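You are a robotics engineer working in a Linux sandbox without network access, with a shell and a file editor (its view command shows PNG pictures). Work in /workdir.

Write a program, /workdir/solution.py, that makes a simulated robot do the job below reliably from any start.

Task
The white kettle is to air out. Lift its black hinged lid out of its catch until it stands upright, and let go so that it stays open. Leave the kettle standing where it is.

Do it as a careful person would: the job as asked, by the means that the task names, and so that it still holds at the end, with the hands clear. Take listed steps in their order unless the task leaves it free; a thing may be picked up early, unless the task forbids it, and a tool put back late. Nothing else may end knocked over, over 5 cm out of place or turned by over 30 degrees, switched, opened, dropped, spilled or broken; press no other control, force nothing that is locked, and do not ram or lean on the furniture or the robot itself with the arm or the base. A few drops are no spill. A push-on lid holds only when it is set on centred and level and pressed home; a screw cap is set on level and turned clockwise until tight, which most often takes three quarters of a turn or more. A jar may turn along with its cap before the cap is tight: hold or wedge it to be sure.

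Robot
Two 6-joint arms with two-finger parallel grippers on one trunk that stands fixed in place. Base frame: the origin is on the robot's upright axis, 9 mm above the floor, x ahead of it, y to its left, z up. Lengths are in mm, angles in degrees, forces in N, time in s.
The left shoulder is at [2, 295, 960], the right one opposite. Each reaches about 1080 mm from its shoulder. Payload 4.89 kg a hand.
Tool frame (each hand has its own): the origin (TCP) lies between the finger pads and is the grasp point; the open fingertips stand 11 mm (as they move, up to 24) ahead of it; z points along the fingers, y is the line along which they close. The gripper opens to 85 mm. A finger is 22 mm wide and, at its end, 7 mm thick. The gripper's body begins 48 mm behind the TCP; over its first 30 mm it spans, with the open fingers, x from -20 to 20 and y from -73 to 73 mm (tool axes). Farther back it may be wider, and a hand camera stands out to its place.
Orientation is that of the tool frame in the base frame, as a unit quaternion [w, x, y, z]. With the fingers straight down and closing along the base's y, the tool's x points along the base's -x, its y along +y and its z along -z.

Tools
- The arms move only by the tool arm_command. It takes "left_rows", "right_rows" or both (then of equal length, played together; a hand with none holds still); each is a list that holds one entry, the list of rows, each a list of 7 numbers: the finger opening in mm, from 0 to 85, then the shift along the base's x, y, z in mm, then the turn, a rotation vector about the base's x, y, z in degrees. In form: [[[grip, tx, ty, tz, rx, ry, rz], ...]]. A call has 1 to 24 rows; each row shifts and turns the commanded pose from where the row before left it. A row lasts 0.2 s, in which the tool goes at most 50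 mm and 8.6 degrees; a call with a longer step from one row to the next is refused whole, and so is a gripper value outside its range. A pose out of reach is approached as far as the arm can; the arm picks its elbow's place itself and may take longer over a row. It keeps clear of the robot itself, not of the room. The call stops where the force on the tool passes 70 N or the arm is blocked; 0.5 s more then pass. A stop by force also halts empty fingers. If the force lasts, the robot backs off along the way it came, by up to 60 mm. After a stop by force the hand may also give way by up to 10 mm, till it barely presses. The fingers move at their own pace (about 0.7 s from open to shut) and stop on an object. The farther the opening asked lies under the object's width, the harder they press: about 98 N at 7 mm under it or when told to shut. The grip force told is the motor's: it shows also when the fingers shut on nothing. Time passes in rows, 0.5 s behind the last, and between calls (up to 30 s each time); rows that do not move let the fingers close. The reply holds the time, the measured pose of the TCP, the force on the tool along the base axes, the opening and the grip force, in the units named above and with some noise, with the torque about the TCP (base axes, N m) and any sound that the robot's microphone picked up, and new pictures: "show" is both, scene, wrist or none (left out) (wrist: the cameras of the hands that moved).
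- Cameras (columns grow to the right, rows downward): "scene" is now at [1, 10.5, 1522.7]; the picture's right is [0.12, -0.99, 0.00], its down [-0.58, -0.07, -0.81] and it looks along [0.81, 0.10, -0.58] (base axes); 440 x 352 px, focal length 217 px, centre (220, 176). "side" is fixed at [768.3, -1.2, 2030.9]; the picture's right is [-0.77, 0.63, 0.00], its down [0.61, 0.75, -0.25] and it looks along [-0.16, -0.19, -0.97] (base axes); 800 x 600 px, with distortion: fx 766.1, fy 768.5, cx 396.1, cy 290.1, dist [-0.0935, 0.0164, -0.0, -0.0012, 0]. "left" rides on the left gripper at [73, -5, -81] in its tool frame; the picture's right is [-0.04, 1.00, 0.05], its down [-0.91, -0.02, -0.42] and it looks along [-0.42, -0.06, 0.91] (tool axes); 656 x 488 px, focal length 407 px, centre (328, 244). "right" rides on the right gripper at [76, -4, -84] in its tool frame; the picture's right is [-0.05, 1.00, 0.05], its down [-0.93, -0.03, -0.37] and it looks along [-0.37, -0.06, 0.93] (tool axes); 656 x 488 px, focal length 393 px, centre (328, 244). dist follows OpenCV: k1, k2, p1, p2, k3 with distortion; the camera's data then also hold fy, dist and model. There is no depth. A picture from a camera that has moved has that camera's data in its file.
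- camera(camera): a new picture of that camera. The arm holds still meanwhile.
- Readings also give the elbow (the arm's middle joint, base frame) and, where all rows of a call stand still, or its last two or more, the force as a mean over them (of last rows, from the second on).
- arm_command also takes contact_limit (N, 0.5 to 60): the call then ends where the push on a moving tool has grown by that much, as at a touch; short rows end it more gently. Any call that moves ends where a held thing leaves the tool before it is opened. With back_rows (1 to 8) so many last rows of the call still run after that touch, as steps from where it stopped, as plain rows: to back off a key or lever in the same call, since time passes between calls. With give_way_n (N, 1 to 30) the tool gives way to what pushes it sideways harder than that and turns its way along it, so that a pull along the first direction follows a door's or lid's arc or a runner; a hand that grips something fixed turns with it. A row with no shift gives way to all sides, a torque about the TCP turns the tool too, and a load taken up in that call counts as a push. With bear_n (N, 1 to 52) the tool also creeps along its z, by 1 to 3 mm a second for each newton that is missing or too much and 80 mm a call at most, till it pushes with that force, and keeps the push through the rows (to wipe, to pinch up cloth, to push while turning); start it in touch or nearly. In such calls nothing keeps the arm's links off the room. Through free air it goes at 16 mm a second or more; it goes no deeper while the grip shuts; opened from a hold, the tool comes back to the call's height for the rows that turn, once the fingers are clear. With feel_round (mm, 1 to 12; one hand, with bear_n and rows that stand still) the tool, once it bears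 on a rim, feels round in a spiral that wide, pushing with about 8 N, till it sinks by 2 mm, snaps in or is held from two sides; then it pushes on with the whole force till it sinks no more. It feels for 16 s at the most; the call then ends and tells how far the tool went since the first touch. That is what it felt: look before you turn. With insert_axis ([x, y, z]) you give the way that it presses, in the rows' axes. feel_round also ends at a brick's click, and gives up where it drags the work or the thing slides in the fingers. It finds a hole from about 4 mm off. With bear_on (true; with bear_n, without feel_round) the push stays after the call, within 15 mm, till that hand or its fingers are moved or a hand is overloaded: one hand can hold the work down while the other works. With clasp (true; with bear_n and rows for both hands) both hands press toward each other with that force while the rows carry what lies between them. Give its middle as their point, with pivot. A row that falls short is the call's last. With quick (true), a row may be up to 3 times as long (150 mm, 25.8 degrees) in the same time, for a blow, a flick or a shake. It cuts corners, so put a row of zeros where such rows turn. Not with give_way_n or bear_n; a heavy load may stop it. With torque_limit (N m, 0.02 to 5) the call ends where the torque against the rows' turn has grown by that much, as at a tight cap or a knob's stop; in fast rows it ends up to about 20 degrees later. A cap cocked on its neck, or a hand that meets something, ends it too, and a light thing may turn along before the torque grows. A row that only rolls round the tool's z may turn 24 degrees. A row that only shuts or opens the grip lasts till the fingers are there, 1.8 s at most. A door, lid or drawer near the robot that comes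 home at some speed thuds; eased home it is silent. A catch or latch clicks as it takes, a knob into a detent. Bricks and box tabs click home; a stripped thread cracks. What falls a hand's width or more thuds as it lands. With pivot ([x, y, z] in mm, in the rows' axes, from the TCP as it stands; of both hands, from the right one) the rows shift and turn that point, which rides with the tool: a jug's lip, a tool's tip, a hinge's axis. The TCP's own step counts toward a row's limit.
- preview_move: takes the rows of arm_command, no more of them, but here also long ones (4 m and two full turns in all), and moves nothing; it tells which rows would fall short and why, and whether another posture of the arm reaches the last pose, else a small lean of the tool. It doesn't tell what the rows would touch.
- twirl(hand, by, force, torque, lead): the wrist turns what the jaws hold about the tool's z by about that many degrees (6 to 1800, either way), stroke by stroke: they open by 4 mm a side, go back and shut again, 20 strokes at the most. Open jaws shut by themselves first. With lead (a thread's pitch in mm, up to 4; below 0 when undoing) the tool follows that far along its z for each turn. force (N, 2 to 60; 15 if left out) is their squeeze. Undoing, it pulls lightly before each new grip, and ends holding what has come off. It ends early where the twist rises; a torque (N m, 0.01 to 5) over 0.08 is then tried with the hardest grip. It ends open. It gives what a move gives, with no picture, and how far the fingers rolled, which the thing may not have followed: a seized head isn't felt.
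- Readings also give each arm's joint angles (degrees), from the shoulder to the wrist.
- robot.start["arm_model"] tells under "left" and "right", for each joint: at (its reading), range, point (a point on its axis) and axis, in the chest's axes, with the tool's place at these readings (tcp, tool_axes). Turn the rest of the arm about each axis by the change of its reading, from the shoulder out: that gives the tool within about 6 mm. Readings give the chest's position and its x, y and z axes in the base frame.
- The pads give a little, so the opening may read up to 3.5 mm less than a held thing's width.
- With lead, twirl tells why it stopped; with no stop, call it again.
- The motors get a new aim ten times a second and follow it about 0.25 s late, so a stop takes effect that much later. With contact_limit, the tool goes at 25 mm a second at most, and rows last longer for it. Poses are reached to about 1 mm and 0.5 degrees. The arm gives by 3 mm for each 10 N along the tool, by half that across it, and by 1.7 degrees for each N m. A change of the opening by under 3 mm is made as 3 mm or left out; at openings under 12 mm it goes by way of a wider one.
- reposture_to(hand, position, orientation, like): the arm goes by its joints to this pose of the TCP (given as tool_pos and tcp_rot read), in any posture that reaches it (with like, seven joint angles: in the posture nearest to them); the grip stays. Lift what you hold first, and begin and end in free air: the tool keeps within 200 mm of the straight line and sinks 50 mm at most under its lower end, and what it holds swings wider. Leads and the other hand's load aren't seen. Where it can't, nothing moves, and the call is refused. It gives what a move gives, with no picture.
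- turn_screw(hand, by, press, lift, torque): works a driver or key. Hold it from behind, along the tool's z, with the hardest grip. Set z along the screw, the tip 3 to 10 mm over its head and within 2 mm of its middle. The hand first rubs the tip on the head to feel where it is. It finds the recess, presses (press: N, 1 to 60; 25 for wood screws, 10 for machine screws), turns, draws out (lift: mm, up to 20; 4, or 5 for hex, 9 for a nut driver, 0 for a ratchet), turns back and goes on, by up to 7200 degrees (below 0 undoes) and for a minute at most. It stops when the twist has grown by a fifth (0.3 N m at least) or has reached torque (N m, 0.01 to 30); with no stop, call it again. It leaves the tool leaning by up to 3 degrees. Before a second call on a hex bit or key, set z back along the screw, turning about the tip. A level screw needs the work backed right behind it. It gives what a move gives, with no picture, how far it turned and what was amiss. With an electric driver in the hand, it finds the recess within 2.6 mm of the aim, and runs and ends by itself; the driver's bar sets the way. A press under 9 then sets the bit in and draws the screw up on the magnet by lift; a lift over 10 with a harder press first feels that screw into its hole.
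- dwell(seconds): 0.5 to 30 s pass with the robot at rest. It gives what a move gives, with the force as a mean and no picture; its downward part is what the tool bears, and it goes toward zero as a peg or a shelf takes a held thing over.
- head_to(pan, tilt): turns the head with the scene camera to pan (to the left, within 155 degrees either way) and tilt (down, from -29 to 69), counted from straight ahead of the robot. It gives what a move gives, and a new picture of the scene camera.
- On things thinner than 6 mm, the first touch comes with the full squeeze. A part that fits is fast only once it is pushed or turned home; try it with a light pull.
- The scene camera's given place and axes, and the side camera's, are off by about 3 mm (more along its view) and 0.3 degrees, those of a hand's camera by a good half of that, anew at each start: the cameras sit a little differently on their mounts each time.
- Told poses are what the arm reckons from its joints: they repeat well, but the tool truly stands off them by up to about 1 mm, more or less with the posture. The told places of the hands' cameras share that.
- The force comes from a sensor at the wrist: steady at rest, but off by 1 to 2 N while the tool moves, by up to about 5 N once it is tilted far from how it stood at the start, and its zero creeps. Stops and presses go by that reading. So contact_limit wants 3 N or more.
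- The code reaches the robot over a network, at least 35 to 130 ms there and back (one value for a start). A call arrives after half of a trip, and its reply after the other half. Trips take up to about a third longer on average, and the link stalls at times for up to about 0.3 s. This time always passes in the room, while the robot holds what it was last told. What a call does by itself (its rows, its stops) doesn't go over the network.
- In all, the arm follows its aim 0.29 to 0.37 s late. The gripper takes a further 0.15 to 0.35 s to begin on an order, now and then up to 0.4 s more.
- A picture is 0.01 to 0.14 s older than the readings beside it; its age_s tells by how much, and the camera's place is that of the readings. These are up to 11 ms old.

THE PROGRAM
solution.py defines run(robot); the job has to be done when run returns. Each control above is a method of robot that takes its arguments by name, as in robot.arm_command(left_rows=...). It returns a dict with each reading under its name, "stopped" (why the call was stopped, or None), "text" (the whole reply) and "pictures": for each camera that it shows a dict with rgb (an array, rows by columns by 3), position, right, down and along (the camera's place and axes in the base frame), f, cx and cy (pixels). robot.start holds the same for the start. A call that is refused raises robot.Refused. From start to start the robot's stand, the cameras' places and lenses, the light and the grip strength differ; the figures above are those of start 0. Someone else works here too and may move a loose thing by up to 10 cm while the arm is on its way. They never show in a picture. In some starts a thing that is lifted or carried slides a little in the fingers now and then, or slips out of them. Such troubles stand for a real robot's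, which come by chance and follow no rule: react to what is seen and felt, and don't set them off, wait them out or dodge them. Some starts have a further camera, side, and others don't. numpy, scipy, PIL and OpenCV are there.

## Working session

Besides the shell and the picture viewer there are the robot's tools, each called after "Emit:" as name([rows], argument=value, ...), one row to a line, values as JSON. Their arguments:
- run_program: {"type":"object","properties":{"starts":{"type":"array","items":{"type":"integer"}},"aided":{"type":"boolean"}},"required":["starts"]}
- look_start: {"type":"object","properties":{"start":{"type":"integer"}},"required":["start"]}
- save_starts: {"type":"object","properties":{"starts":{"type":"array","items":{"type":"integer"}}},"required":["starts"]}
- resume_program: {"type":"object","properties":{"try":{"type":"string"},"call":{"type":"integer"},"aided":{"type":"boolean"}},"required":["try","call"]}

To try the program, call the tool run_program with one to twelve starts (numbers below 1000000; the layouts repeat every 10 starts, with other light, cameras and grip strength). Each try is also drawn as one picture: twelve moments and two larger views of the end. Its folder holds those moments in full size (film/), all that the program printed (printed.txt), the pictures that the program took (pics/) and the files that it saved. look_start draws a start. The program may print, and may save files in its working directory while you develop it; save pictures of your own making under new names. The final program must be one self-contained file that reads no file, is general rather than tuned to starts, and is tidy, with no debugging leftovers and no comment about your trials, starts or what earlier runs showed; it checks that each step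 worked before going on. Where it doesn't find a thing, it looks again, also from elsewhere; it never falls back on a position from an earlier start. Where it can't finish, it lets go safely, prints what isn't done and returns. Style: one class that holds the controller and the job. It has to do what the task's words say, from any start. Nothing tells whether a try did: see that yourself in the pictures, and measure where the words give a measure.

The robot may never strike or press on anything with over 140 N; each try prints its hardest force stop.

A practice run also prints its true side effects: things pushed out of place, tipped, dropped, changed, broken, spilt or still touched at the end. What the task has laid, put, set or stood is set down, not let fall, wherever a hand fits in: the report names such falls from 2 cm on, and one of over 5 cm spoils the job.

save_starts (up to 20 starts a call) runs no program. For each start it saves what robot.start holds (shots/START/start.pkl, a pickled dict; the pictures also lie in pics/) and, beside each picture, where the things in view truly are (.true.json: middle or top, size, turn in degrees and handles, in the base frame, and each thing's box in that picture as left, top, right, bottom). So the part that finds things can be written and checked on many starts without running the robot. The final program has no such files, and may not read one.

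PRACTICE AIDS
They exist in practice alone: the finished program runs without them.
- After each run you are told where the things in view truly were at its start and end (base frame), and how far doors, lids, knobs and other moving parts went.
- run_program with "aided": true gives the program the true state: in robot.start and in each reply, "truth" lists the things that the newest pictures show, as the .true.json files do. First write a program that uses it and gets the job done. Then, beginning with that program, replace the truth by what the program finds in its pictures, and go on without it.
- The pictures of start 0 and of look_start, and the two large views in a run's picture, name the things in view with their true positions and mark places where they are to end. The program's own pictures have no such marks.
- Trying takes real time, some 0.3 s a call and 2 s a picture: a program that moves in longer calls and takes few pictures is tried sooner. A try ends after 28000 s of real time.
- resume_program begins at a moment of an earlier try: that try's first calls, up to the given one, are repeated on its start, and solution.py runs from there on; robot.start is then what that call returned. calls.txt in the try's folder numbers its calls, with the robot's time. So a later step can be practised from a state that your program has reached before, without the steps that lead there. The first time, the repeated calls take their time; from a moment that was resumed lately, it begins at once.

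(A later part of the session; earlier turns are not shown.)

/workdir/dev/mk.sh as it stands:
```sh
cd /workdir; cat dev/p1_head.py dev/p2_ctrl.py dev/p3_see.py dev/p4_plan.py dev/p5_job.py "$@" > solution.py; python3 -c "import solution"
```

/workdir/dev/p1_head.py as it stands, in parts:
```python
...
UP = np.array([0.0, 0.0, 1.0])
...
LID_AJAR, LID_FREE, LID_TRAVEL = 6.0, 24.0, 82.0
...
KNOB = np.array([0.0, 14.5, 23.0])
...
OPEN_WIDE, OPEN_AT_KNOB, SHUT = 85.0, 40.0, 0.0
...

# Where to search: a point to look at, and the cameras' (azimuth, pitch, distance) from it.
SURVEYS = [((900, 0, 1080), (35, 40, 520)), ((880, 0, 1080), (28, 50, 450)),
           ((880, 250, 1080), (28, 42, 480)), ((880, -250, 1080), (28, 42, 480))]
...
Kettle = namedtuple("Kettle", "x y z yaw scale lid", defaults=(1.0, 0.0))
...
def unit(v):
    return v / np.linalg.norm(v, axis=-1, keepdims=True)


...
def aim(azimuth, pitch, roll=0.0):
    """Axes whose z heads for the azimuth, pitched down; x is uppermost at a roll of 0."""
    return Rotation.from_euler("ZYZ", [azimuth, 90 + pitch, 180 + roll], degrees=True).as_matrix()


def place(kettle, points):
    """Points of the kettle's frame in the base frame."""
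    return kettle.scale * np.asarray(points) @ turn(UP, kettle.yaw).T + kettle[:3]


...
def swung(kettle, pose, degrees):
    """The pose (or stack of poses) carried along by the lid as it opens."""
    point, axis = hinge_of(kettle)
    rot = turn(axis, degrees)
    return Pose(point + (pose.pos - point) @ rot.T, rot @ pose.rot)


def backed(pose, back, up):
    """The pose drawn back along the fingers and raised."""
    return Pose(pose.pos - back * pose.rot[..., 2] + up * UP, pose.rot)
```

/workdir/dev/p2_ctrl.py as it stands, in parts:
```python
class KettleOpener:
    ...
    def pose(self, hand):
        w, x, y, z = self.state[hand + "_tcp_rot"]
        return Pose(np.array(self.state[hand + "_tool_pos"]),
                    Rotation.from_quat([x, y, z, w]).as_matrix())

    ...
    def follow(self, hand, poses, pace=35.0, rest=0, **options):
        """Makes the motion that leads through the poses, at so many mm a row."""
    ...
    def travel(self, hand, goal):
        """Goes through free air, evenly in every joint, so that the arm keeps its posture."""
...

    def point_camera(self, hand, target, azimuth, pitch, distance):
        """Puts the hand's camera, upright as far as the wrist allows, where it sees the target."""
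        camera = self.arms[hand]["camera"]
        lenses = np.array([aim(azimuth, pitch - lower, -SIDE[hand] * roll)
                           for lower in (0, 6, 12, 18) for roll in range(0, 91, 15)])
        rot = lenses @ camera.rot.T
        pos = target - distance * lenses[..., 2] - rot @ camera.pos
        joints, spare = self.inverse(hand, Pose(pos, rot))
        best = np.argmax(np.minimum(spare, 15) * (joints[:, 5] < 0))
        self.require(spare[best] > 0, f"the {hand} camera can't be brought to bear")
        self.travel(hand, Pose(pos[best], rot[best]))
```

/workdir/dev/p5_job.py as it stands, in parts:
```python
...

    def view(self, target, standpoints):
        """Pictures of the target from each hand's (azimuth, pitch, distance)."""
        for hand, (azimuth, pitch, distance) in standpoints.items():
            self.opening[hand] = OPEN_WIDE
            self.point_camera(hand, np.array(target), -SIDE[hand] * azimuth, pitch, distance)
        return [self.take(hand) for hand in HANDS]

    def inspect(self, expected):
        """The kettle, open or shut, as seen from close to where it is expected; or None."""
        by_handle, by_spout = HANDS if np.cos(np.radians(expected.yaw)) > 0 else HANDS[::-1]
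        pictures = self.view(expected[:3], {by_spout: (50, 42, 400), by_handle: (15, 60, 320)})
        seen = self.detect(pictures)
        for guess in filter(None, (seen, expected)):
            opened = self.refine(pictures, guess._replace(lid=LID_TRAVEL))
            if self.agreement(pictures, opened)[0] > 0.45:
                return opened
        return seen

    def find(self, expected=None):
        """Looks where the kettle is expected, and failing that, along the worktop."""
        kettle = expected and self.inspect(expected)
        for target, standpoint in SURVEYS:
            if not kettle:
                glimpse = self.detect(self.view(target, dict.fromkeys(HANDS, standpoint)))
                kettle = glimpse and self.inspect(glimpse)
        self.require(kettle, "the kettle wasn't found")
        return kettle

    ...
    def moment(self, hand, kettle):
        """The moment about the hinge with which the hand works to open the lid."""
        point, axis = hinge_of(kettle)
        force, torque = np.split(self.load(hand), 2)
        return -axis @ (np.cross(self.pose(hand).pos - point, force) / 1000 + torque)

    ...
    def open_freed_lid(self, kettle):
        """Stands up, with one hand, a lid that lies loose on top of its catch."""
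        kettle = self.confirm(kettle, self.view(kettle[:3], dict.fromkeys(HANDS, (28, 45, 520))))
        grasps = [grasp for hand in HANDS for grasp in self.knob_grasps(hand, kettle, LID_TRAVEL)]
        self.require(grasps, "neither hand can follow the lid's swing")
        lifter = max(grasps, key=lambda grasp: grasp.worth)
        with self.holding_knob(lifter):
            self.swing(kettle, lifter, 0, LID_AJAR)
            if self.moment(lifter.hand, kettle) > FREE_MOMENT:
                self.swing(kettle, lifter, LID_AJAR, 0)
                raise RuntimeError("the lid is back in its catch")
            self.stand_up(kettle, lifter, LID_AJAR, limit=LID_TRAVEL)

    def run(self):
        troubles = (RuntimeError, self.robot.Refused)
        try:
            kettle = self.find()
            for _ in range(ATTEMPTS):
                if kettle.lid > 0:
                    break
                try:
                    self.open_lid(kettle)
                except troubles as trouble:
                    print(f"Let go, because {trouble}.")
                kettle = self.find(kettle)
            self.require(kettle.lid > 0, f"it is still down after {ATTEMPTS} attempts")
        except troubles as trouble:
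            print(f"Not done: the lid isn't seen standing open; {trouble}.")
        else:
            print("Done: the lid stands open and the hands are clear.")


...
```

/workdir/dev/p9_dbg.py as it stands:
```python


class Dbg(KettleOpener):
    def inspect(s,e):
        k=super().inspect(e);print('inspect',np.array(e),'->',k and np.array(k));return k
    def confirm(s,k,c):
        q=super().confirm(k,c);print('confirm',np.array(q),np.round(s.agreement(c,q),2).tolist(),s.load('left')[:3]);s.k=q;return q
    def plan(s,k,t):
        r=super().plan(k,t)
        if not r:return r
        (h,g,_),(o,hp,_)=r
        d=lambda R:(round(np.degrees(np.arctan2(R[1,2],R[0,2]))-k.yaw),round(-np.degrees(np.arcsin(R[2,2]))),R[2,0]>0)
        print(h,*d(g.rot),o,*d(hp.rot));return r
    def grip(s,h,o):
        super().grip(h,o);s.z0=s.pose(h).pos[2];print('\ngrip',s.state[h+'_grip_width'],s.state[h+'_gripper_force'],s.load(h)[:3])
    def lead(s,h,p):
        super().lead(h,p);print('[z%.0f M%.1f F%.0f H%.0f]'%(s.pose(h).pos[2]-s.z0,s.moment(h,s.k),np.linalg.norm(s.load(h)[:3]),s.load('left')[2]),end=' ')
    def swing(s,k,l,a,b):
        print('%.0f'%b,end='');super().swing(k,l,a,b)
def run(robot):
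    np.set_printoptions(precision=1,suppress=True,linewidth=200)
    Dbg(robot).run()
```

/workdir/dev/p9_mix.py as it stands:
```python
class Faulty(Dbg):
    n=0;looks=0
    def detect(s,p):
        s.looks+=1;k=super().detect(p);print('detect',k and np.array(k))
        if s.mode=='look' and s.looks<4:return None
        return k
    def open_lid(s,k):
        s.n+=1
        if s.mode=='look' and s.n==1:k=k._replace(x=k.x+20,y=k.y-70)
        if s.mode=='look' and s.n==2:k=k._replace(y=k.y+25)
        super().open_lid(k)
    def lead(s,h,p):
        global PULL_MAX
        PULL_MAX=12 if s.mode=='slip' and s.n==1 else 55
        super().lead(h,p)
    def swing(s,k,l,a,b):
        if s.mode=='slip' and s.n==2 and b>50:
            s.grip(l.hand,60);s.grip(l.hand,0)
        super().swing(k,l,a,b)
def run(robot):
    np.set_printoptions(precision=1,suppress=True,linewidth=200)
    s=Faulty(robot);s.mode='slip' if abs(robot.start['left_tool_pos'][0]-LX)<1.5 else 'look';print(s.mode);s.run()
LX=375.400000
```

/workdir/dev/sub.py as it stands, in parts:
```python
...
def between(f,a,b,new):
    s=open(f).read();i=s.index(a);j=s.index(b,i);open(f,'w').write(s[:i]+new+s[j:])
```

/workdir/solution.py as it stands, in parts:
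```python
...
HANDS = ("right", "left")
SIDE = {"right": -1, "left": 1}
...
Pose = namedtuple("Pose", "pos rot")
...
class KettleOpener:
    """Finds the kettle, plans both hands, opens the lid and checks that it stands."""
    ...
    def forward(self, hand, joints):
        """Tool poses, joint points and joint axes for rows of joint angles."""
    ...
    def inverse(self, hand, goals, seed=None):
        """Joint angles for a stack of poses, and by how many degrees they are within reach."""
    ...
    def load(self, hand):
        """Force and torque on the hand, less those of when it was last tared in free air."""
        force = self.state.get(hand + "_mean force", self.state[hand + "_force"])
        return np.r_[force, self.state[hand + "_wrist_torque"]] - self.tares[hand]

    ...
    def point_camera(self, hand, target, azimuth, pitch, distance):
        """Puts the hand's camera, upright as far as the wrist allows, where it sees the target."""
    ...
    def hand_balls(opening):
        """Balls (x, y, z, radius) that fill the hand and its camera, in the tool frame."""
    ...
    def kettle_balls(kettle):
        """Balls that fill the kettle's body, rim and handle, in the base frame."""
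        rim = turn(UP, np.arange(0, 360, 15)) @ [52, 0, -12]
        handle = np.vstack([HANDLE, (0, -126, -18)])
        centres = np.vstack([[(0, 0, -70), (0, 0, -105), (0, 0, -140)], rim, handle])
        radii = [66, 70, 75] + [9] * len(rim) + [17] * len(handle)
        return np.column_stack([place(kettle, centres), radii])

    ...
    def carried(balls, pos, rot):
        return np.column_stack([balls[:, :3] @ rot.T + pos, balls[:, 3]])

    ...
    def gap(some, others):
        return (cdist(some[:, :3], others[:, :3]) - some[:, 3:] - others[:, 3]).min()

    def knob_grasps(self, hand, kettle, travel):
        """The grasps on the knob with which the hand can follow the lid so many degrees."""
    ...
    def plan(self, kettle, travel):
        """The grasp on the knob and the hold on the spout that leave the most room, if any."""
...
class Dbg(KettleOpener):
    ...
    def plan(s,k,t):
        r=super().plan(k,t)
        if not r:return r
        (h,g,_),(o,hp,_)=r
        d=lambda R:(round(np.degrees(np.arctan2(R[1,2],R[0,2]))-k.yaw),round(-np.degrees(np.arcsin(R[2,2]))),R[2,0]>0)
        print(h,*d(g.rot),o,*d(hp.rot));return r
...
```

View /workdir/runs/014_start13/film.png

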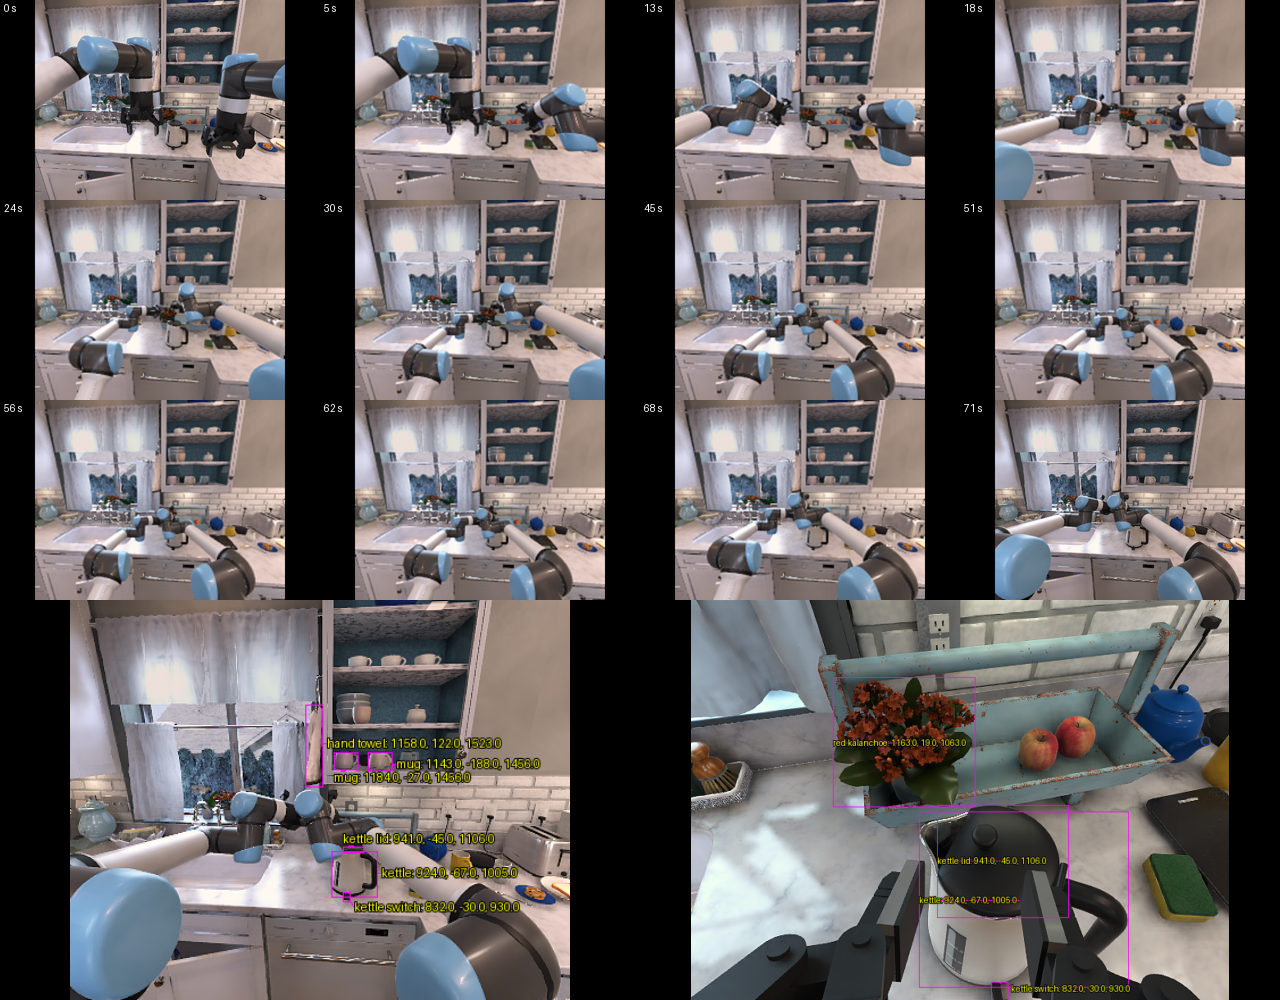

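View /workdir/runs/014_start4/film.png

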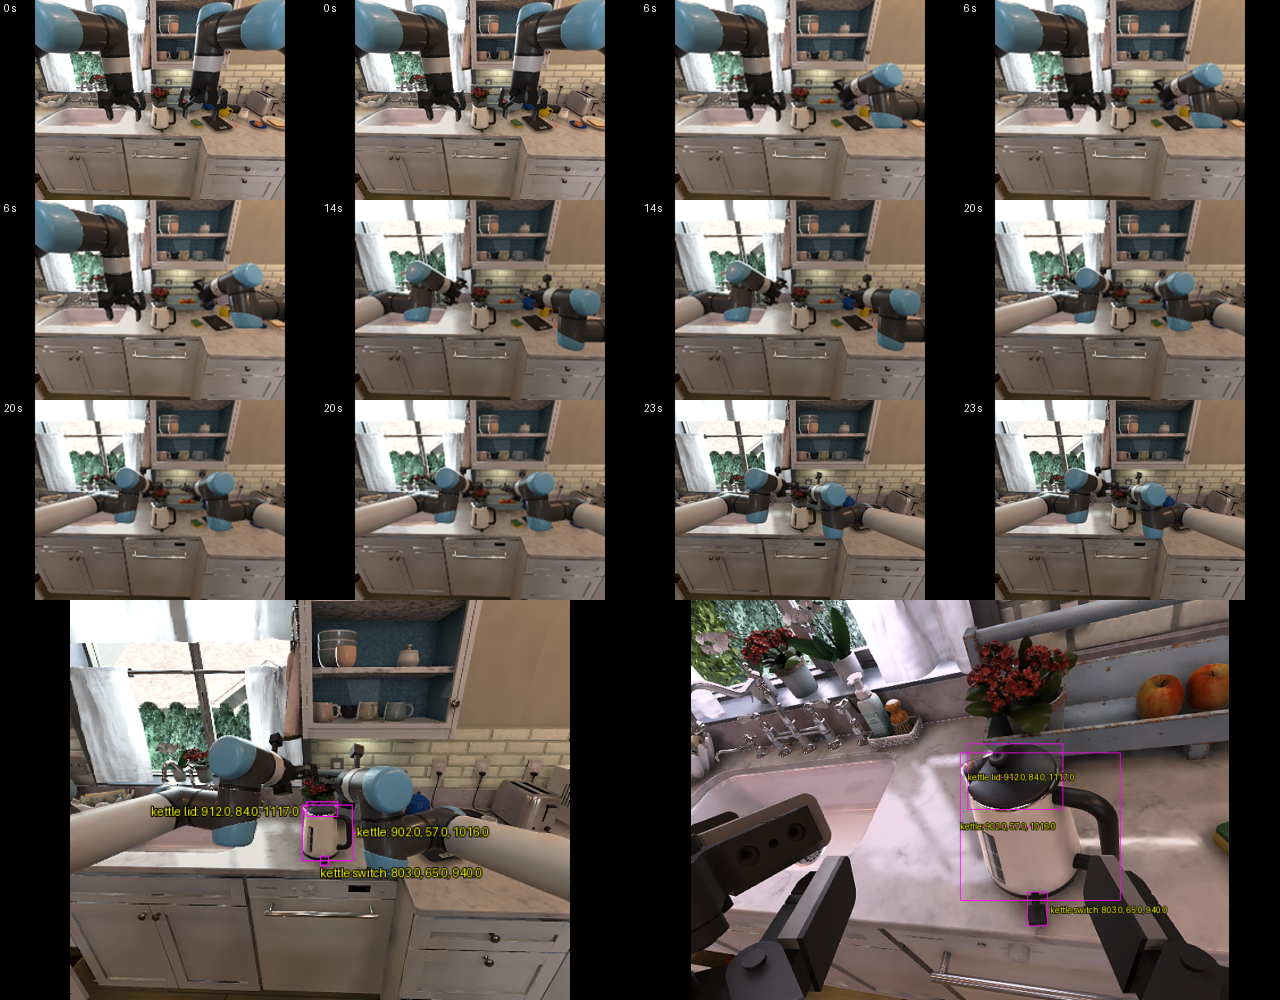

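```bash
cd /workdir; cat > dev/t9.py <<'E'
import sys,pickle,time;sys.path[:0]=['.']
from solution import *
np.set_printoptions(precision=0,suppress=True,linewidth=200)
class R: start=pickle.load(open('shots/0/start.pkl','rb'))
o=KettleOpener(R)
for h in HANDS:
    a=o.arms[h];print(a['points'],(a['axes']*10),a['tool'].pos,a['range'].T,sep='\n')
def tr(h,g):
    j,s=o.inverse(h,Pose(g.pos[None],g.rot[None]));z=g.rot[:,2]
    print(h,g.pos,Rotation.from_matrix(g.rot).as_euler('ZYZ',degrees=True)-[0,90,180],j,s,o.forward(h,j)[1][0,2:].tolist().__repr__()[:0],o.forward(h,j)[1][0,2:].ravel())
o.travel=tr
for h in HANDS:o.point_camera(h,np.array([900,0,1080]),-SIDE[h]*35,40,520)
o.point_camera('left',np.array([900,0,1110]),-50,42,400);o.point_camera('right',np.array([900,0,1110]),15,60,320)
for s in range(20):
    S=pickle.load(open(f'shots/{s}/start.pkl','rb'));print(S['left_tool_pos'],S['right_tool_pos'],S['left_joint angles'])
E
python3 dev/t9.py
```

```text
[[  60. -420.  960.]
 [  18. -288.  960.]
 [ -46. -446. 1371.]
 [ 281. -342. 1561.]
 [ 242. -221. 1561.]
 [ 338. -191. 1461.]]
[[  0.   0.  10.]
 [ -3.  10.   0.]
 [ -3.  10.   0.]
 [  3. -10.   0.]
 [-10.  -3.  -0.]
 [  0.   0. -10.]]
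[ 338. -191. 1319.]
[[-170.  -95.    2.  -66. -170. -175.]
 [ 170.  112.  164.  273.  170.  175.]]
[[  60.  420.  960.]
 [   2.  295.  960.]
 [  22.  430. 1383.]
 [ 329.  287. 1579.]
 [ 276.  172. 1579.]
 [ 366.  129. 1479.]]
[[  0.   0. -10.]
 [  4.   9.   0.]
 [  4.   9.   0.]
 [ -4.  -9.   0.]
 [  9.  -4.  -0.]
 [  0.   0.  10.]]
[ 366.  129. 1337.]
[[-170.  -95.    2.  -66. -170. -175.]
 [ 170.  112.  164.  273.  170.  175.]]
right [ 613. -190. 1315.] [  21.   22. -340.] [[   3.  -10.  110.  167.   73. -167.]] [17.]  [ -16. -416. 1378.  370. -398. 1312.  364. -272. 1312.  489. -237. 1367.]
left [ 612.  170. 1331.] [-25.  17. -27.] [[   3.   -9.  110.  173.   69. -159.]] [31.]  [  -7.  417. 1380.  378.  396. 1305.  371.  270. 1305.  488.  228. 1372.]
left [ 728.  157. 1298.] [-34.  21. -38.] [[   0.    8.   95.  168.   59. -155.]] [40.]  [ 117.  413. 1381.  499.  409. 1295.  498.  282. 1295.  618.  230. 1349.]
right [ 762.  -39. 1275.] [   4.   39. -355.] [[  23.   22.   68.  140.  104. -163.]] [23.]  [ 204. -350. 1354.  564. -196. 1351.  514.  -79. 1351.  652.  -47. 1364.]
[366.1, 129.2, 1337.0] [338.1, -190.8, 1318.6] [25.0, -5.3, 0.0, 65.3, 60.0, 90.0, 25.0]
[341.7, 182.9, 1335.9] [361.4, -140.2, 1294.3] [18.7, -12.6, 0.0, 71.4, 58.9, 90.0, 18.6]
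[376.7, 92.3, 1349.8] [402.9, -250.9, 1295.5] [28.9, 0.3, 0.0, 57.8, 58.2, 90.0, 28.8]
[372.0, 109.7, 1292.5] [345.7, -175.5, 1292.3] [27.1, -5.7, 0.0, 72.9, 67.2, 90.0, 27.1]
[354.2, 158.8, 1329.0] [377.9, -90.2, 1331.3] [21.7, -9.8, 0.0, 70.4, 60.6, 90.0, 21.7]
[361.0, 144.2, 1301.5] [355.7, -155.7, 1301.1] [23.4, -9.4, 0.0, 74.6, 65.0, 90.2, 23.5]
[343.0, 182.5, 1307.9] [369.1, -119.9, 1307.8] [18.7, -14.3, 0.0, 77.3, 63.0, 90.0, 18.8]
[392.9, 265.7, 1301.1] [367.1, -125.1, 1356.7] [3.5, -15.0, 0.0, 78.8, 63.8, 90.0, 3.5]
[340.7, 185.6, 1344.9] [367.5, -124.1, 1298.3] [18.4, -12.2, 0.0, 69.5, 57.3, 90.0, 18.4]
[402.4, 251.3, 1293.5] [372.2, -110.1, 1293.4] [5.7, -13.5, 0.0, 79.1, 65.6, 90.1, 5.8]
[376.8, 93.7, 1353.7] [352.1, -162.9, 1343.4] [28.7, 0.6, 0.0, 56.9, 57.4, 90.0, 28.7]
[357.5, 150.8, 1327.6] [341.6, -184.6, 1293.9] [22.6, -8.8, 0.0, 69.9, 61.0, 90.0, 22.7]
[375.2, 99.7, 1334.9] [344.4, -179.4, 1295.1] [28.1, -1.8, 0.0, 62.4, 60.7, 90.0, 28.1]
[375.4, 97.9, 1340.5] [346.8, -174.0, 1292.6] [28.3, -1.1, 0.0, 60.8, 59.7, 90.0, 28.3]
[350.0, 168.3, 1302.5] [355.8, -155.6, 1302.2] [20.5, -12.6, 0.0, 76.9, 64.2, 90.0, 20.6]
[362.6, 138.6, 1358.4] [355.8, -153.4, 1335.2] [24.0, -4.8, 0.0, 61.2, 56.4, 90.0, 24.0]
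[343.8, 179.4, 1308.1] [348.2, -170.7, 1307.8] [19.2, -14.0, 0.0, 77.1, 63.2, 90.0, 19.1]
[331.0, 202.6, 1339.2] [379.5, -80.5, 1300.6] [16.1, -15.0, 0.0, 72.5, 57.4, 90.0, 16.1]
[346.9, 173.6, 1297.8] [349.5, -169.2, 1297.4] [19.9, -13.7, 0.0, 78.5, 64.8, 90.0, 19.9]
[328.3, 206.1, 1326.2] [370.5, -116.2, 1293.2] [15.5, -16.5, 0.0, 75.7, 59.2, 89.9, 15.6]
```

```bash
cd /workdir; python3 - <<'E'
import sys;sys.path.insert(0,'dev');from sub import *
between('dev/p1_head.py','# Where to search','ATTEMPTS','''# Standpoints of a hand's camera: (azimuth to its own side, pitch, distance) from what it looks at.
WIDE, HIGH, FLAT, STEEP = (35, 40, 520), (35, 50, 500), (50, 42, 400), (15, 60, 320)
AHEAD = np.array([900.0, 0.0, 1080.0])
SEARCH = [(AHEAD, WIDE), (AHEAD, HIGH), (AHEAD + [-30, 200, 0], WIDE), (AHEAD - [30, 200, 0], WIDE)]
''')
f='dev/p5_job.py'
between(f,'    def view(','    def inspect(','''    def view(self, target, standpoints):
        """Pictures of the target from each hand's standpoint.

        So that the hands never meet, each first withdraws to its own side, and the one that
        then has less far to go inward goes first.
        """
        goals = {hand: self.viewing_pose(hand, target, standpoints[hand]) for hand in HANDS}
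        for hand in sorted(HANDS, key=lambda hand: SIDE[hand] * self.pose(hand).pos[1]):
            self.travel(hand, self.viewing_pose(hand, AHEAD, WIDE))
        for hand in sorted(HANDS, key=lambda hand: -SIDE[hand] * goals[hand].pos[1]):
            self.opening[hand] = OPEN_WIDE
            self.travel(hand, goals[hand])
        return [self.take(hand) for hand in HANDS]

''')
sub(f,('{by_spout: (50, 42, 400), by_handle: (15, 60, 320)}','{by_spout: FLAT, by_handle: STEEP}'),('in SURVEYS','in SEARCH'),('(28, 45, 520)','HIGH'))
sub('dev/p2_ctrl.py',('''    def point_camera(self, hand, target, azimuth, pitch, distance):
        """Puts the hand's camera, upright as far as the wrist allows, where it sees the target."""
        camera = self.arms[hand]["camera"]
        lenses = np.array([aim(azimuth,''','''    def viewing_pose(self, hand, target, standpoint):
        """The tool pose that points the camera at the target, as upright as the wrist allows."""
        azimuth, pitch, distance = standpoint
        camera = self.arms[hand]["camera"]
        lenses = np.array([aim(-SIDE[hand] * azimuth,'''),('self.travel(hand, Pose(pos[best], rot[best]))','return Pose(pos[best], rot[best])'))
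E
sh dev/mk.sh
cat > dev/t10.py <<'E'
import sys,pickle,time,collections;sys.path[:0]=['.']
from solution import *
from multiprocessing import Pool
np.set_printoptions(precision=0,suppress=True,linewidth=200)
class Sim(KettleOpener):
    def balls(s,h):
        j=np.array(s.state[h+'_joint angles'])[s.arms[h]['used']]
        T,P,A=s.forward(h,j[None]);P=P[0];z=T.rot[0,:,2];W=P[5]-100*z;a=unit(P[4]-P[3]);b=unit(W-P[4]);E=P[2]+((P[3]-P[2])@a)*a
        segs=[(E,P[3],42,12),(P[3]-25*a,P[4],43,6),(P[4]-25*b,W,43,5),(W-25*z,P[5],43,5),(E,E+135*a,62,3)]
        B=[np.column_stack([np.linspace(p,q,n),[r]*n]) for p,q,r,n in segs]
        return np.vstack(B+[s.carried(s.hand_balls(s.opening[h])[:-3].tolist().__len__() and np.delete(s.hand_balls(s.opening[h]),-2,0),T.pos[0],T.rot[0])])
    def take(s,c):return None
    def send(s,h,steps,**kw):
        o=HANDS[1-HANDS.index(h)];OB=s.balls(o)
        for st in steps:
            p=s.pose(h);p=Pose(p.pos+st[:3],Rotation.from_rotvec(st[3:],degrees=True).as_matrix()@p.rot)
            J=np.array(s.state[h+'_joint angles']);u=s.arms[h]['used']
            j,sp=s.inverse(h,Pose(p.pos[None],p.rot[None]),J[u][None]);J[u]=j[0]
            s.state={**s.state,h+'_joint angles':J,h+'_tool_pos':p.pos,h+'_tcp_rot':np.roll(Rotation.from_matrix(p.rot).as_quat(),1)}
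            B=s.balls(h)
            cab=(np.linalg.norm(np.maximum(0,[1060,1360]-B[:,[0,2]]),axis=1)-B[:,3]).min()
            top=(np.linalg.norm(np.maximum(0,np.column_stack([720-B[:,0],B[:,2]-s.k.z+199])),axis=1)-B[:,3]).min()
            v=np.array([s.gap(B,OB),s.gap(B,s.KB),cab,top])
            s.res[s.tag]=np.minimum(s.res.get(s.tag,v),v)
    def lid(s,a):
        L=np.array([(x,y,0) for x in range(-50,51,10) for y in range(-50,41,10) if x*x+y*y<55**2]+[KNOB],float)
        s.KB=np.vstack([s.kettle_balls(s.k),np.column_stack([swung(s.k,Pose(place(s.k,L),np.eye(3)),a).pos,[8]*(len(L)-1)+[10]])])
def f(i):
    rng=np.random.default_rng(i)
    class R: start=pickle.load(open(f'shots/{i%20}/start.pkl','rb'))
    s=Sim(R);s.res={};s.k=k=Kettle(*rng.uniform([835,-125,1102,-47],[955,125,1122,45]))
    if i%10==9:s.k=k=Kettle(*rng.uniform([925,80,1102,-47],[955,125,1122,-38]))
    s.lid(0)
    both=lambda v:dict.fromkeys(HANDS,v);near={'left':FLAT,'right':STEEP}
    s.tag='first';s.view(AHEAD,both(WIDE))
    if i%5==0:
        for n,(t,v) in enumerate(SEARCH[1:]):s.tag='search%d'%n;s.view(t,both(v))
    s.tag='near';s.view(k[:3],near)
    one=s.plan(k,82);(h,g,_),(o,hp,_)=one or s.plan(k,LID_FREE)
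    def knob(h,g,a,t):
        s.tag='toknob'+t;s.opening[h]=40;s.travel(h,backed(g,110,70));s.follow(h,[s.pose(h),backed(g,10,28)])
        s.tag='swing'+t;s.follow(h,[s.pose(h)]+[swung(k,g,q) for q in np.linspace(0,a+6*(a>0),8)]+[swung(k,g,a)])
        here=s.pose(h);off=Pose(here.pos+15*here.rot@g.rot.T@UP,here.rot);s.lid(a if a>70 else 0)
        s.follow(h,[here,backed(off,15,0)]);s.tag='leave%d'%a+t;s.follow(h,[backed(off,15,0),backed(off,120,40)])
    for a in((0,45,82) if one else (6,)):
        s.tag='tospout';s.opening[o]=0;s.travel(o,backed(hp,50,80));s.tag='spout';s.follow(o,[s.pose(o),backed(hp,0,15),hp])
        knob(h,g,a,'')
        s.tag='spout';here=s.pose(o);s.follow(o,[here,backed(here,0,35)]);s.tag='offspout%d'%a;s.follow(o,[backed(here,0,35),backed(here,60,80)])
        s.tag='back%d'%a;s.view(k[:3],near if one else both(HIGH))
    if not one:
        h,g,_=max([q for h in HANDS for q in s.knob_grasps(h,k,82)],key=lambda q:q.worth);knob(h,g,82,'-alone');s.tag='back-alone';s.view(k[:3],near)
    return k,s.res
with Pool(2) as P:R=P.map(f,range(int(sys.argv[1])))
T=collections.defaultdict(list)
for k,r in R:
    for t,v in r.items():T[t].append(np.r_[v,k[:4]])
print('stage arms kettle cabinet top')
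for t,v in T.items():v=np.array(v);print('%-14s'%t,v[:,:4].min(0),np.median(v[:,:2],0),v[v[:,0].argmin(),4:],v[v[:,1].argmin(),4:])
E
time OMP_NUM_THREADS=1 python3 dev/t10.py 40
```

```text
multiprocessing.pool.RemoteTraceback: 
"""
Traceback (most recent call last):
  File "/workdir/dev/t10.py", line 35, in f
    s.tag='first';s.view(AHEAD,both(WIDE))
                  ~~~~~~^^^^^^^^^^^^^^^^^^
  File "/workdir/solution.py", line 460, in view
    self.travel(hand, self.viewing_pose(hand, AHEAD, WIDE))
    ~~~~~~~~~~~^^^^^^^^^^^^^^^^^^^^^^^^^^^^^^^^^^^^^^^^^^^^
  File "/workdir/solution.py", line 215, in travel
    self.require(self.follow(hand, poses), f"the {hand} arm was stopped on its way")
    ~~~~~~~~~~~~^^^^^^^^^^^^^^^^^^^^^^^^^^^^^^^^^^^^^^^^^^^^^^^^^^^^^^^^^^^^^^^^^^^^
  File "/workdir/solution.py", line 220, in require
    raise RuntimeError(trouble)
RuntimeError: the left arm was stopped on its way
"""

The above exception was the direct cause of the following exception:

Traceback (most recent call last):
  File "/workdir/dev/t10.py", line 53, in <module>
    with Pool(2) as P:R=P.map(f,range(int(sys.argv[1])))
                        ~~~~~^^^^^^^^^^^^^^^^^^^^^^^^^^^
RuntimeError: the left arm was stopped on its way

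real	0m1.407s
user	0m2.219s
sys	0m0.068s
```

```bash
cd /workdir; sed -i 's/^    def lid(s,a):/        return True\n    def lid(s,a):/' dev/t10.py; time OMP_NUM_THREADS=1 python3 dev/t10.py 40
```

```text
stage arms kettle cabinet top
first          [100. 218. 397. 345.] [167. 279.] [ 948.    3. 1122.  -40.] [ 866.  -50. 1118.  -39.]
search0        [147. 239. 352. 372.] [154. 279.] [ 950.  -73. 1119.  -33.] [ 854. -125. 1106.  -13.]
search1        [165. 233. 373. 372.] [176. 255.] [ 950.  -73. 1119.  -33.] [ 854. -125. 1106.  -13.]
search2        [227. 233. 400. 371.] [228. 255.] [ 932.   77. 1112.  -21.] [ 854. -125. 1106.  -13.]
near           [ 52. 141. 224. 315.] [ 63. 153.] [ 932.   77. 1112.  -21.] [ 918.   35. 1105.  -37.]
tospout        [ 73.  83. 112. 177.] [89. 93.] [ 896.  113. 1105.   40.] [ 942.  116. 1105.  -45.]
spout          [ 65.   4. 139.  88.] [77.  5.] [ 850.   -0. 1114.  -44.] [ 942.  116. 1105.  -45.]
toknob         [ 22.  22. 136. 162.] [32. 24.] [ 850.   -0. 1114.  -44.] [ 876.  -10. 1121.   40.]
swing          [ 13.   5. 139.  24.] [15.  5.] [ 850.   -0. 1114.  -44.] [ 932.   77. 1112.  -21.]
leave0         [ 32.  39. 156. 169.] [41. 44.] [ 850.   -0. 1114.  -44.] [ 876.  -10. 1121.   40.]
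offspout0      [ 59.  49. 125. 142.] [77. 55.] [ 911.  -58. 1103.  -45.] [ 911.  -58. 1103.  -45.]
back0          [ 52. 103. 120. 204.] [ 64. 119.] [ 932.   77. 1112.  -21.] [ 865.  112. 1106.  -31.]
leave45        [ 93.  58. 153. 134.] [130.  72.] [ 883.   54. 1108.  -39.] [ 948.    3. 1122.  -40.]
offspout45     [108.  49. 125. 142.] [174.  55.] [ 883.   54. 1108.  -39.] [ 911.  -58. 1103.  -45.]
back45         [ 52. 103. 120. 204.] [ 64. 120.] [ 932.   77. 1112.  -21.] [ 865.  112. 1106.  -31.]
leave82        [130.  31. 147.  53.] [173.  35.] [ 883.   54. 1108.  -39.] [ 876.  -10. 1121.   40.]
offspout82     [155.  55. 125. 142.] [233.  59.] [ 883.   54. 1108.  -39.] [ 911.  -58. 1103.  -45.]
back82         [ 52.  75. 120.  95.] [64. 82.] [ 932.   77. 1112.  -21.] [ 883.   54. 1108.  -39.]
leave6         [ 56.  47. 186. 184.] [61. 50.] [ 918.   79. 1109.  -43.] [ 942.  116. 1105.  -45.]
offspout6      [106.  47. 139. 143.] [117.  48.] [ 918.   79. 1109.  -43.] [ 942.  116. 1105.  -45.]
back6          [127.  97. 137. 200.] [140. 101.] [ 918.   79. 1109.  -43.] [ 942.  116. 1105.  -45.]
toknob-alone   [114.  24. 126. 244.] [128.  24.] [ 946.  121. 1119.  -39.] [ 946.  121. 1119.  -39.]
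swing-alone    [116.   5. 135. 129.] [120.   5.] [ 946.  121. 1119.  -39.] [ 934.  112. 1118.  -42.]
leave82-alone  [ 91.  34. 231. 178.] [101.  35.] [ 946.  121. 1119.  -39.] [ 934.  112. 1118.  -42.]
back-alone     [ 59.  75. 231. 250.] [62. 79.] [ 937.   96. 1117.  -44.] [ 937.   96. 1117.  -44.]
real	0m54.080s
user	1m45.276s
sys	0m0.148s
```

```bash
cd /workdir; cat > dev/t11.py <<'E'
exec(open('dev/t10.py').read().split('def f(i)')[0])
class R: start=pickle.load(open(f'shots/0/start.pkl','rb'))
s=Sim(R)
L=[(893,-104,1105,-45),(913,4,1107,7),(840,-112,1109,-5),(942,-44,1106,-36),(912,84,1117,-19),(898,42,1115,-29),(923,11,1121,36),(872,113,1115,-39),(912,18,1112,26),(904,82,1107,-6)]
def f(a):
    k=Kettle(*a);p=s.plan(k,82)
    if not p:return None
    (h,g,_),_=p;j=None;s.opening[h]=40;out=[]
    for t in np.linspace(0,88,8):
        e=swung(k,g,t);j,_=s.inverse(h,Pose(e.pos[None],e.rot[None]),j)
        J=np.zeros(7);J[s.arms[h]['used']]=j[0];s.state={**s.state,h+'_joint angles':J}
        B=s.balls(h);i=np.argmin(B[:,2]-B[:,3]);out.append(np.r_[B[i,2]-B[i,3]-k.z+199,B[i,:2]-k[:2],t,s.forward(h,j)[1][0,3:,2].min()-k.z])
    return np.r_[min(out,key=lambda v:v[0]),a,np.degrees(np.arctan2(g.rot[1,2],g.rot[0,2]))-k.yaw,-np.degrees(np.arcsin(g.rot[2,2])),g.rot[2,0]>0]
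A=np.random.default_rng(0).uniform([835,-125,1102,-47],[955,125,1122,45],(200,4))
with Pool(2) as P:
    print(np.array(P.map(f,L)))
    r=np.array([v for v in P.map(f,A) if v is not None]);print(r[np.argsort(r[:,0])[:25]])
E
OMP_NUM_THREADS=1 python3 dev/t11.py; python3 - <<'E'
import json,glob
for s in range(0,10):
    seen={}
    for f in glob.glob(f'/workdir/shots/{s}/pics/*.true.json')+glob.glob(f'/workdir/shots/{s+10}/pics/*.true.json'):
        for t in json.load(open(f))['things']:
            seen[t['name']]=t.get('centre') or t.get('top')
    k=seen['kettle lid'];print(s,{n:[int(a-b) for a,b in zip(c,k)] for n,c in seen.items() if c and abs(c[1]-k[1])<500 and c[2]<1300 and 'kettle' not in n})
E
```

```text
[[  57. -274.   10.   88.  -75.  893. -104. 1105.  -45.   15.   30.    1.]
 [ 160. -219. -238.   88.   29.  913.    4. 1107.    7.  -12.   30.    1.]
 [ 131. -252. -191.   88.   -0.  840. -112. 1109.   -5.   -5.   30.    1.]
 [  53. -270.  -39.   88.  -78.  942.  -44. 1106.  -36.   16.   30.    1.]
 [  55. -252.  -75.   88.  -77.  912.   84. 1117.  -19.   14.   20.    1.]
 [  60. -268.  -72.   88.  -72.  898.   42. 1115.  -29.   14.   30.    1.]
 [ 153. -268. -103.    0.   20.  923.   11. 1121.   36.  -11.   20.    0.]
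 [  31. -226.   42.   88. -104.  872.  113. 1115.  -39.   24.   20.    1.]
 [ 205. -289.  -16.    0.   70.  912.   18. 1112.   26.  -26.   30.    1.]
 [ 107. -243. -188.   88.  -24.  904.   82. 1107.   -6.    1.   30.    1.]]
[[  14. -217.    3.   88. -120.  910.   99. 1105.  -33.   28.   20.    1.]
 [  16. -217.    6.   88. -119.  882.  123. 1120.  -33.   28.   20.    1.]
 [  18. -228.   30.   88. -118.  859.  109. 1104.  -47.   32.   30.    1.]
 [  20. -224.  -41.   88. -114.  921.  100. 1109.  -25.   25.   20.    1.]
 [  20. -225.  -11.   88. -114.  918.  103. 1118.  -31.   26.   20.    1.]
 [  23. -227.   12.   88. -111.  923.   74. 1114.  -35.   25.   20.    1.]
 [  24. -214.   54.   88. -112.  889.   74. 1107.  -42.   27.   20.    1.]
 [  27. -223.   43.   88. -108.  896.   79. 1106.  -40.   25.   20.    1.]
 [  28. -250.   -1.   88. -105.  949. -117. 1103.  -44.   24.   30.    1.]
 [  30. -237.   -8.   88. -103.  939.   34. 1112.  -32.   22.   20.    1.]
 [  34. -238.   15.   88. -100.  930.   27. 1106.  -36.   21.   20.    1.]
 [  36. -243.  -21.   88.  -97.  940.   25. 1118.  -30.   20.   20.    1.]
 [  38. -237.   40.   88.  -95.  904.   26. 1121.  -40.   20.   20.    1.]
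 [  39. -239.   24.   88.  -95.  839.  122. 1118.  -36.   21.   20.    1.]
 [  42. -224. -145.   88.  -89.  928.   97. 1115.  -14.   19.   30.    1.]
 [  46. -261.   18.   88.  -87.  840.   58. 1114.  -44.   19.   30.    1.]
 [  51. -249. -108.   88.  -81.  889.   88. 1115.  -22.   17.   30.    1.]
 [  52. -206. -166.   88.  -80.  943.  115. 1114.    0.   15.   20.    0.]
 [  52. -271.  -10.   88.  -80.  948.  -93. 1119.  -42.   17.   30.    1.]
 [  52. -257.  -15.   88.  -80.  888.   68. 1112.  -30.   15.   20.    1.]
 [  52. -258.  -89.   88.  -79.  942.    3. 1105.  -26.   16.   30.    1.]
 [  54. -273.  -15.   88.  -78.  946. -108. 1119.  -41.   16.   30.    1.]
 [  55. -273.  -16.   88.  -77.  945.  -93. 1103.  -41.   16.   30.    1.]
 [  56. -271.  -41.   88.  -76.  925.  -15. 1114.  -35.   15.   30.    1.]
 [  56. -274.  -17.   88.  -76.  903. -102. 1110.  -40.   15.   30.    1.]]
0 {}
1 {}
2 {}
3 {}
4 {}
5 {}
6 {}
7 {}
8 {}
9 {}
```

```bash
cd /workdir; sh dev/mk.sh dev/p9_dbg.py dev/p9_mix.py
```

```text
(no output)
```

Emit:
run_program(starts=[13,4])

```text
start 13: the program ran to its end; ended at 239 s after 138 calls; force stops 0; side effects: none; picture: runs/015_start13/film.png
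truly, at the start (base frame, mm): kettle lid middle [942.0, -44.0, 1106.0], turned to -0.0 degrees (shut 0.0, open 82.0)
truly, at the end (base frame, mm): kettle lid middle [910.0, -86.0, 1164.0], turned to 82.0 degrees (shut 0.0, open 82.0); kettle middle [923.0, -68.0, 1005.0], turned -126.0 degrees; kettle switch middle [831.0, -30.0, 930.0], turned to 0.0 degrees (shut 0.0, open 14.0); mug middle [1143.0, -188.0, 1456.0], turned -149.0 degrees; mug middle [1184.0, -27.0, 1456.0], turned -60.0 degrees
truly, parts that move: kettle lid turns from 0 (shut) to 82 (open) degrees: -0 at the start, -0 to 82 on the way, 82 at the end; kettle switch turns from 0 (shut) to 14 (open) degrees: -0 at the start, -0 to -0 on the way, 0 at the end; dishwasher program dial turns from 0 (shut) to 240 (open) degrees: 0 at the start, 0 to 0 on the way, 0 at the end
slip
detect [ 940.   -44.  1109.4  -35.6    1.     0. ]
detect [ 941.   -43.2 1109.1  -35.6    1.     0. ]
inspect [ 940.   -44.  1109.4  -35.6    1.     0. ] -> [ 941.   -43.2 1109.1  -35.6    1.     0. ]
right 16 30 True left -24 10 False
confirm [ 940.7  -43.8 1109.1  -35.7    1.     0. ] [0.91, 0.97] [-0.9 -0.4  1.9]
confirm [ 941.5  -43.6 1107.2  -35.7    1.     0. ] [0.91, 0.95] [ 4.8 -1.2 20.2]

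grip 22.8 78.5 [-0.8  0.9 -0. ]
[z-0 M1.1 F8 H21] [z-0 M1.7 F13 H28] [z0 M1.8 F17 H34] 
grip 40.3 0.0 [-0.3 -0.4 -0.9]
Let go, because the catch didn't yield.
detect [ 940.4  -44.3 1109.   -35.6    1.     0. ]
inspect [ 941.   -43.2 1109.1  -35.6    1.     0. ] -> [ 940.4  -44.3 1109.   -35.6    1.     0. ]
right 16 30 True left -24 10 False
confirm [ 939.9  -44.7 1109.   -35.6    1.     0. ] [0.91, 0.96] [ 0.2  0.6 -0.7]
confirm [ 940.6  -44.3 1107.3  -35.5    1.     0. ] [0.91, 0.96] [ 4.9 -1.5 20.7]

grip 22.8 78.8 [0.5 1.5 0.4]
[z-0 M1.2 F9 H21] [z-0 M1.6 F15 H28] [z-0 M1.8 F18 H33] [z-0 M2.2 F23 H39] [z0 M2.6 F29 H44] [z18 M0.4 F12 H52] [z24 M-0.0 F9 H50] 32[z34 M0.0 F4 H23] 45[z42 M-0.0 F6 H24] 
grip 60.0 0.0 [-0.4 -0.5 -0.1]

grip 0.0 62.7 [-0.5 -0.6 -0.2]
58
grip 40.1 0.1 [-0.9 -0.9  0.1]
Let go, because the knob slipped out of the fingers.
detect [ 939.3  -44.6 1110.   -36.4    1.     0. ]
inspect [ 940.4  -44.3 1109.   -35.6    1.     0. ] -> [ 939.3  -44.6 1110.   -36.4    1.     0. ]
right 16 30 True left -24 10 False
confirm [ 938.8  -45.2 1110.   -36.4    1.     0. ] [0.85, 0.96] [ 0.5 -0.3 -0.1]
confirm [ 939.8  -45.3 1107.2  -36.2    1.     0. ] [0.82, 0.95] [ 5.3 -1.5 20.8]

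grip 23.3 78.2 [-1.4 -0.9  0.4]
[z3 M0.2 F2 H21] [z5 M0.0 F5 H21] [z6 M0.1 F8 H21] [z9 M0.0 F9 H28] [z14 M0.0 F4 H27] 27[z28 M0.0 F3 H22] 42[z38 M-0.0 F4 H22] 57[z43 M-0.1 F3 H22] 72[z42 M-0.1 F4 H22] 74[z42 M-0.0 F5 H22] 75[z42 M-0.1 F4 H22] 76[z41 M-0.1 F4 H22] 78[z41 M-0.1 F3 H22] 80[z40 M0.4 F1 H22] 81[z40 M1.3 F7 H22] 80[z40 M0.3 F2 H22] 
grip 39.6 0.1 [-0.8 -0.4 -0.7]
detect [ 936.5  -48.3 1107.2  -35.7    1.     0. ]
inspect [ 939.3  -44.6 1110.   -36.4    1.     0. ] -> [ 940.5  -44.4 1106.8  -35.7    1.    82. ]
Done: the lid stands open and the hands are clear.

start 4: the program ran to its end; ended at 171 s after 95 calls; force stops 0; side effects: none; picture: runs/015_start4/film.png
truly, at the start (base frame, mm): kettle lid middle [912.0, 84.0, 1117.0], turned to -0.0 degrees (shut 0.0, open 82.0)
truly, at the end (base frame, mm): kettle lid middle [896.0, 36.0, 1174.0], turned to 81.9 degrees (shut 0.0, open 82.0); kettle middle [902.0, 57.0, 1016.0], turned -108.0 degrees; kettle switch middle [803.0, 65.0, 940.0], turned to 0.0 degrees (shut 0.0, open 14.0); mug middle [1144.0, 81.0, 1466.0], turned -69.0 degrees
truly, parts that move: kettle lid turns from 0 (shut) to 82 (open) degrees: -0 at the start, -0 to 82 on the way, 81.9 at the end; kettle switch turns from 0 (shut) to 14 (open) degrees: -0 at the start, -0 to -0 on the way, 0 at the end; dishwasher program dial turns from 0 (shut) to 240 (open) degrees: 0 at the start, 0 to 0 on the way, 0 at the end
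look
detect [ 914.    85.  1116.1  -17.3    1.     0. ]
detect [ 914.7   85.7 1114.9  -17.4    1.     0. ]
detect [ 919.1   85.  1114.1  -17.4    1.     0. ]
detect [ 914.6   87.  1115.9  -17.     1.     0. ]
detect [ 915.6   85.2 1114.7  -17.9    1.     0. ]
inspect [ 914.6   87.  1115.9  -17.     1.     0. ] -> [ 915.6   85.2 1114.7  -17.9    1.     0. ]
right 13 30 True left -37 10 False
Let go, because the kettle isn't where it was.
detect [ 915.1   84.9 1115.5  -17.9    1.     0. ]
inspect [ 915.6   85.2 1114.7  -17.9    1.     0. ] -> [ 915.1   84.9 1115.5  -17.9    1.     0. ]
right 18 20 True left -32 10 False
Let go, because the kettle isn't where it was.
detect [ 915.4   85.  1114.9  -17.8    1.     0. ]
inspect [ 915.1   84.9 1115.5  -17.9    1.     0. ] -> [ 915.4   85.  1114.9  -17.8    1.     0. ]
right 18 30 True left -32 10 False
confirm [ 915.7   85.1 1114.9  -17.9    1.     0. ] [0.93, 0.72] [-2.4 -1.1  0.9]
confirm [ 914.3   84.9 1117.9  -17.9    1.     0. ] [0.93, 0.74] [ 3.5  0.  21.7]

grip 22.8 92.9 [1.3 0.6 0.7]
[z4 M0.1 F2 H22] [z5 M0.1 F5 H22] [z7 M0.2 F10 H26] [z11 M0.2 F4 H26] 25[z26 M0.1 F3 H26] 40[z38 M0.2 F1 H26] 56[z43 M0.2 F2 H26] 72[z43 M0.1 F3 H26] 74[z43 M0.1 F2 H25] 75[z43 M0.1 F3 H25] 76[z42 M0.1 F3 H26] 78[z42 M0.2 F2 H26] 80[z41 M0.1 F2 H26] 81[z40 M0.1 F2 H25] 82[z40 M0.1 F3 H26] 84[z39 M1.0 F4 H26] 82[z40 M0.2 F3 H26] 
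grip 40.5 0.1 [ 0.   1.3 -1.1]
detect [ 916.    86.2 1107.2  -15.5    1.     0. ]
inspect [ 915.4   85.  1114.9  -17.8    1.     0. ] -> [ 916.    83.1 1114.7  -18.9    1.    82. ]
Done: the lid stands open and the hands are clear.
```

```bash
cd /workdir; cat > dev/p9_short.py <<'E'


class Dbg(KettleOpener):
    def inspect(s,e):
        k=super().inspect(e);print('seen',k and np.array(k)[[0,1,2,3,5]],end=' ');return k
    def confirm(s,k,c):
        s.k=q=super().confirm(k,c);return q
    def grip(s,h,o):
        super().grip(h,o);s.z0=s.pose(h).pos[2];s.a=0
        if o==0:print('grip',s.state[h+'_gripper_force'],end=' ');s.L=[]
        else:print(*[t for a,t in s.L if a==0],'...',*[('%.0f'%a)+t for a,t in s.L[-2:-1]])
    def lead(s,h,p):
        super().lead(h,p);s.L.append((s.a,'z%.0f/%.1f/%.0f'%(s.pose(h).pos[2]-s.z0,s.moment(h,s.k),np.linalg.norm(s.load(h)[:3]))))
    def swing(s,k,l,a,b):
        s.a=b;super().swing(k,l,a,b)
def run(robot):
    np.set_printoptions(precision=0,suppress=True,linewidth=200)
    Dbg(robot).run()
E
sh dev/mk.sh dev/p9_short.py
```

```text
(no output)
```

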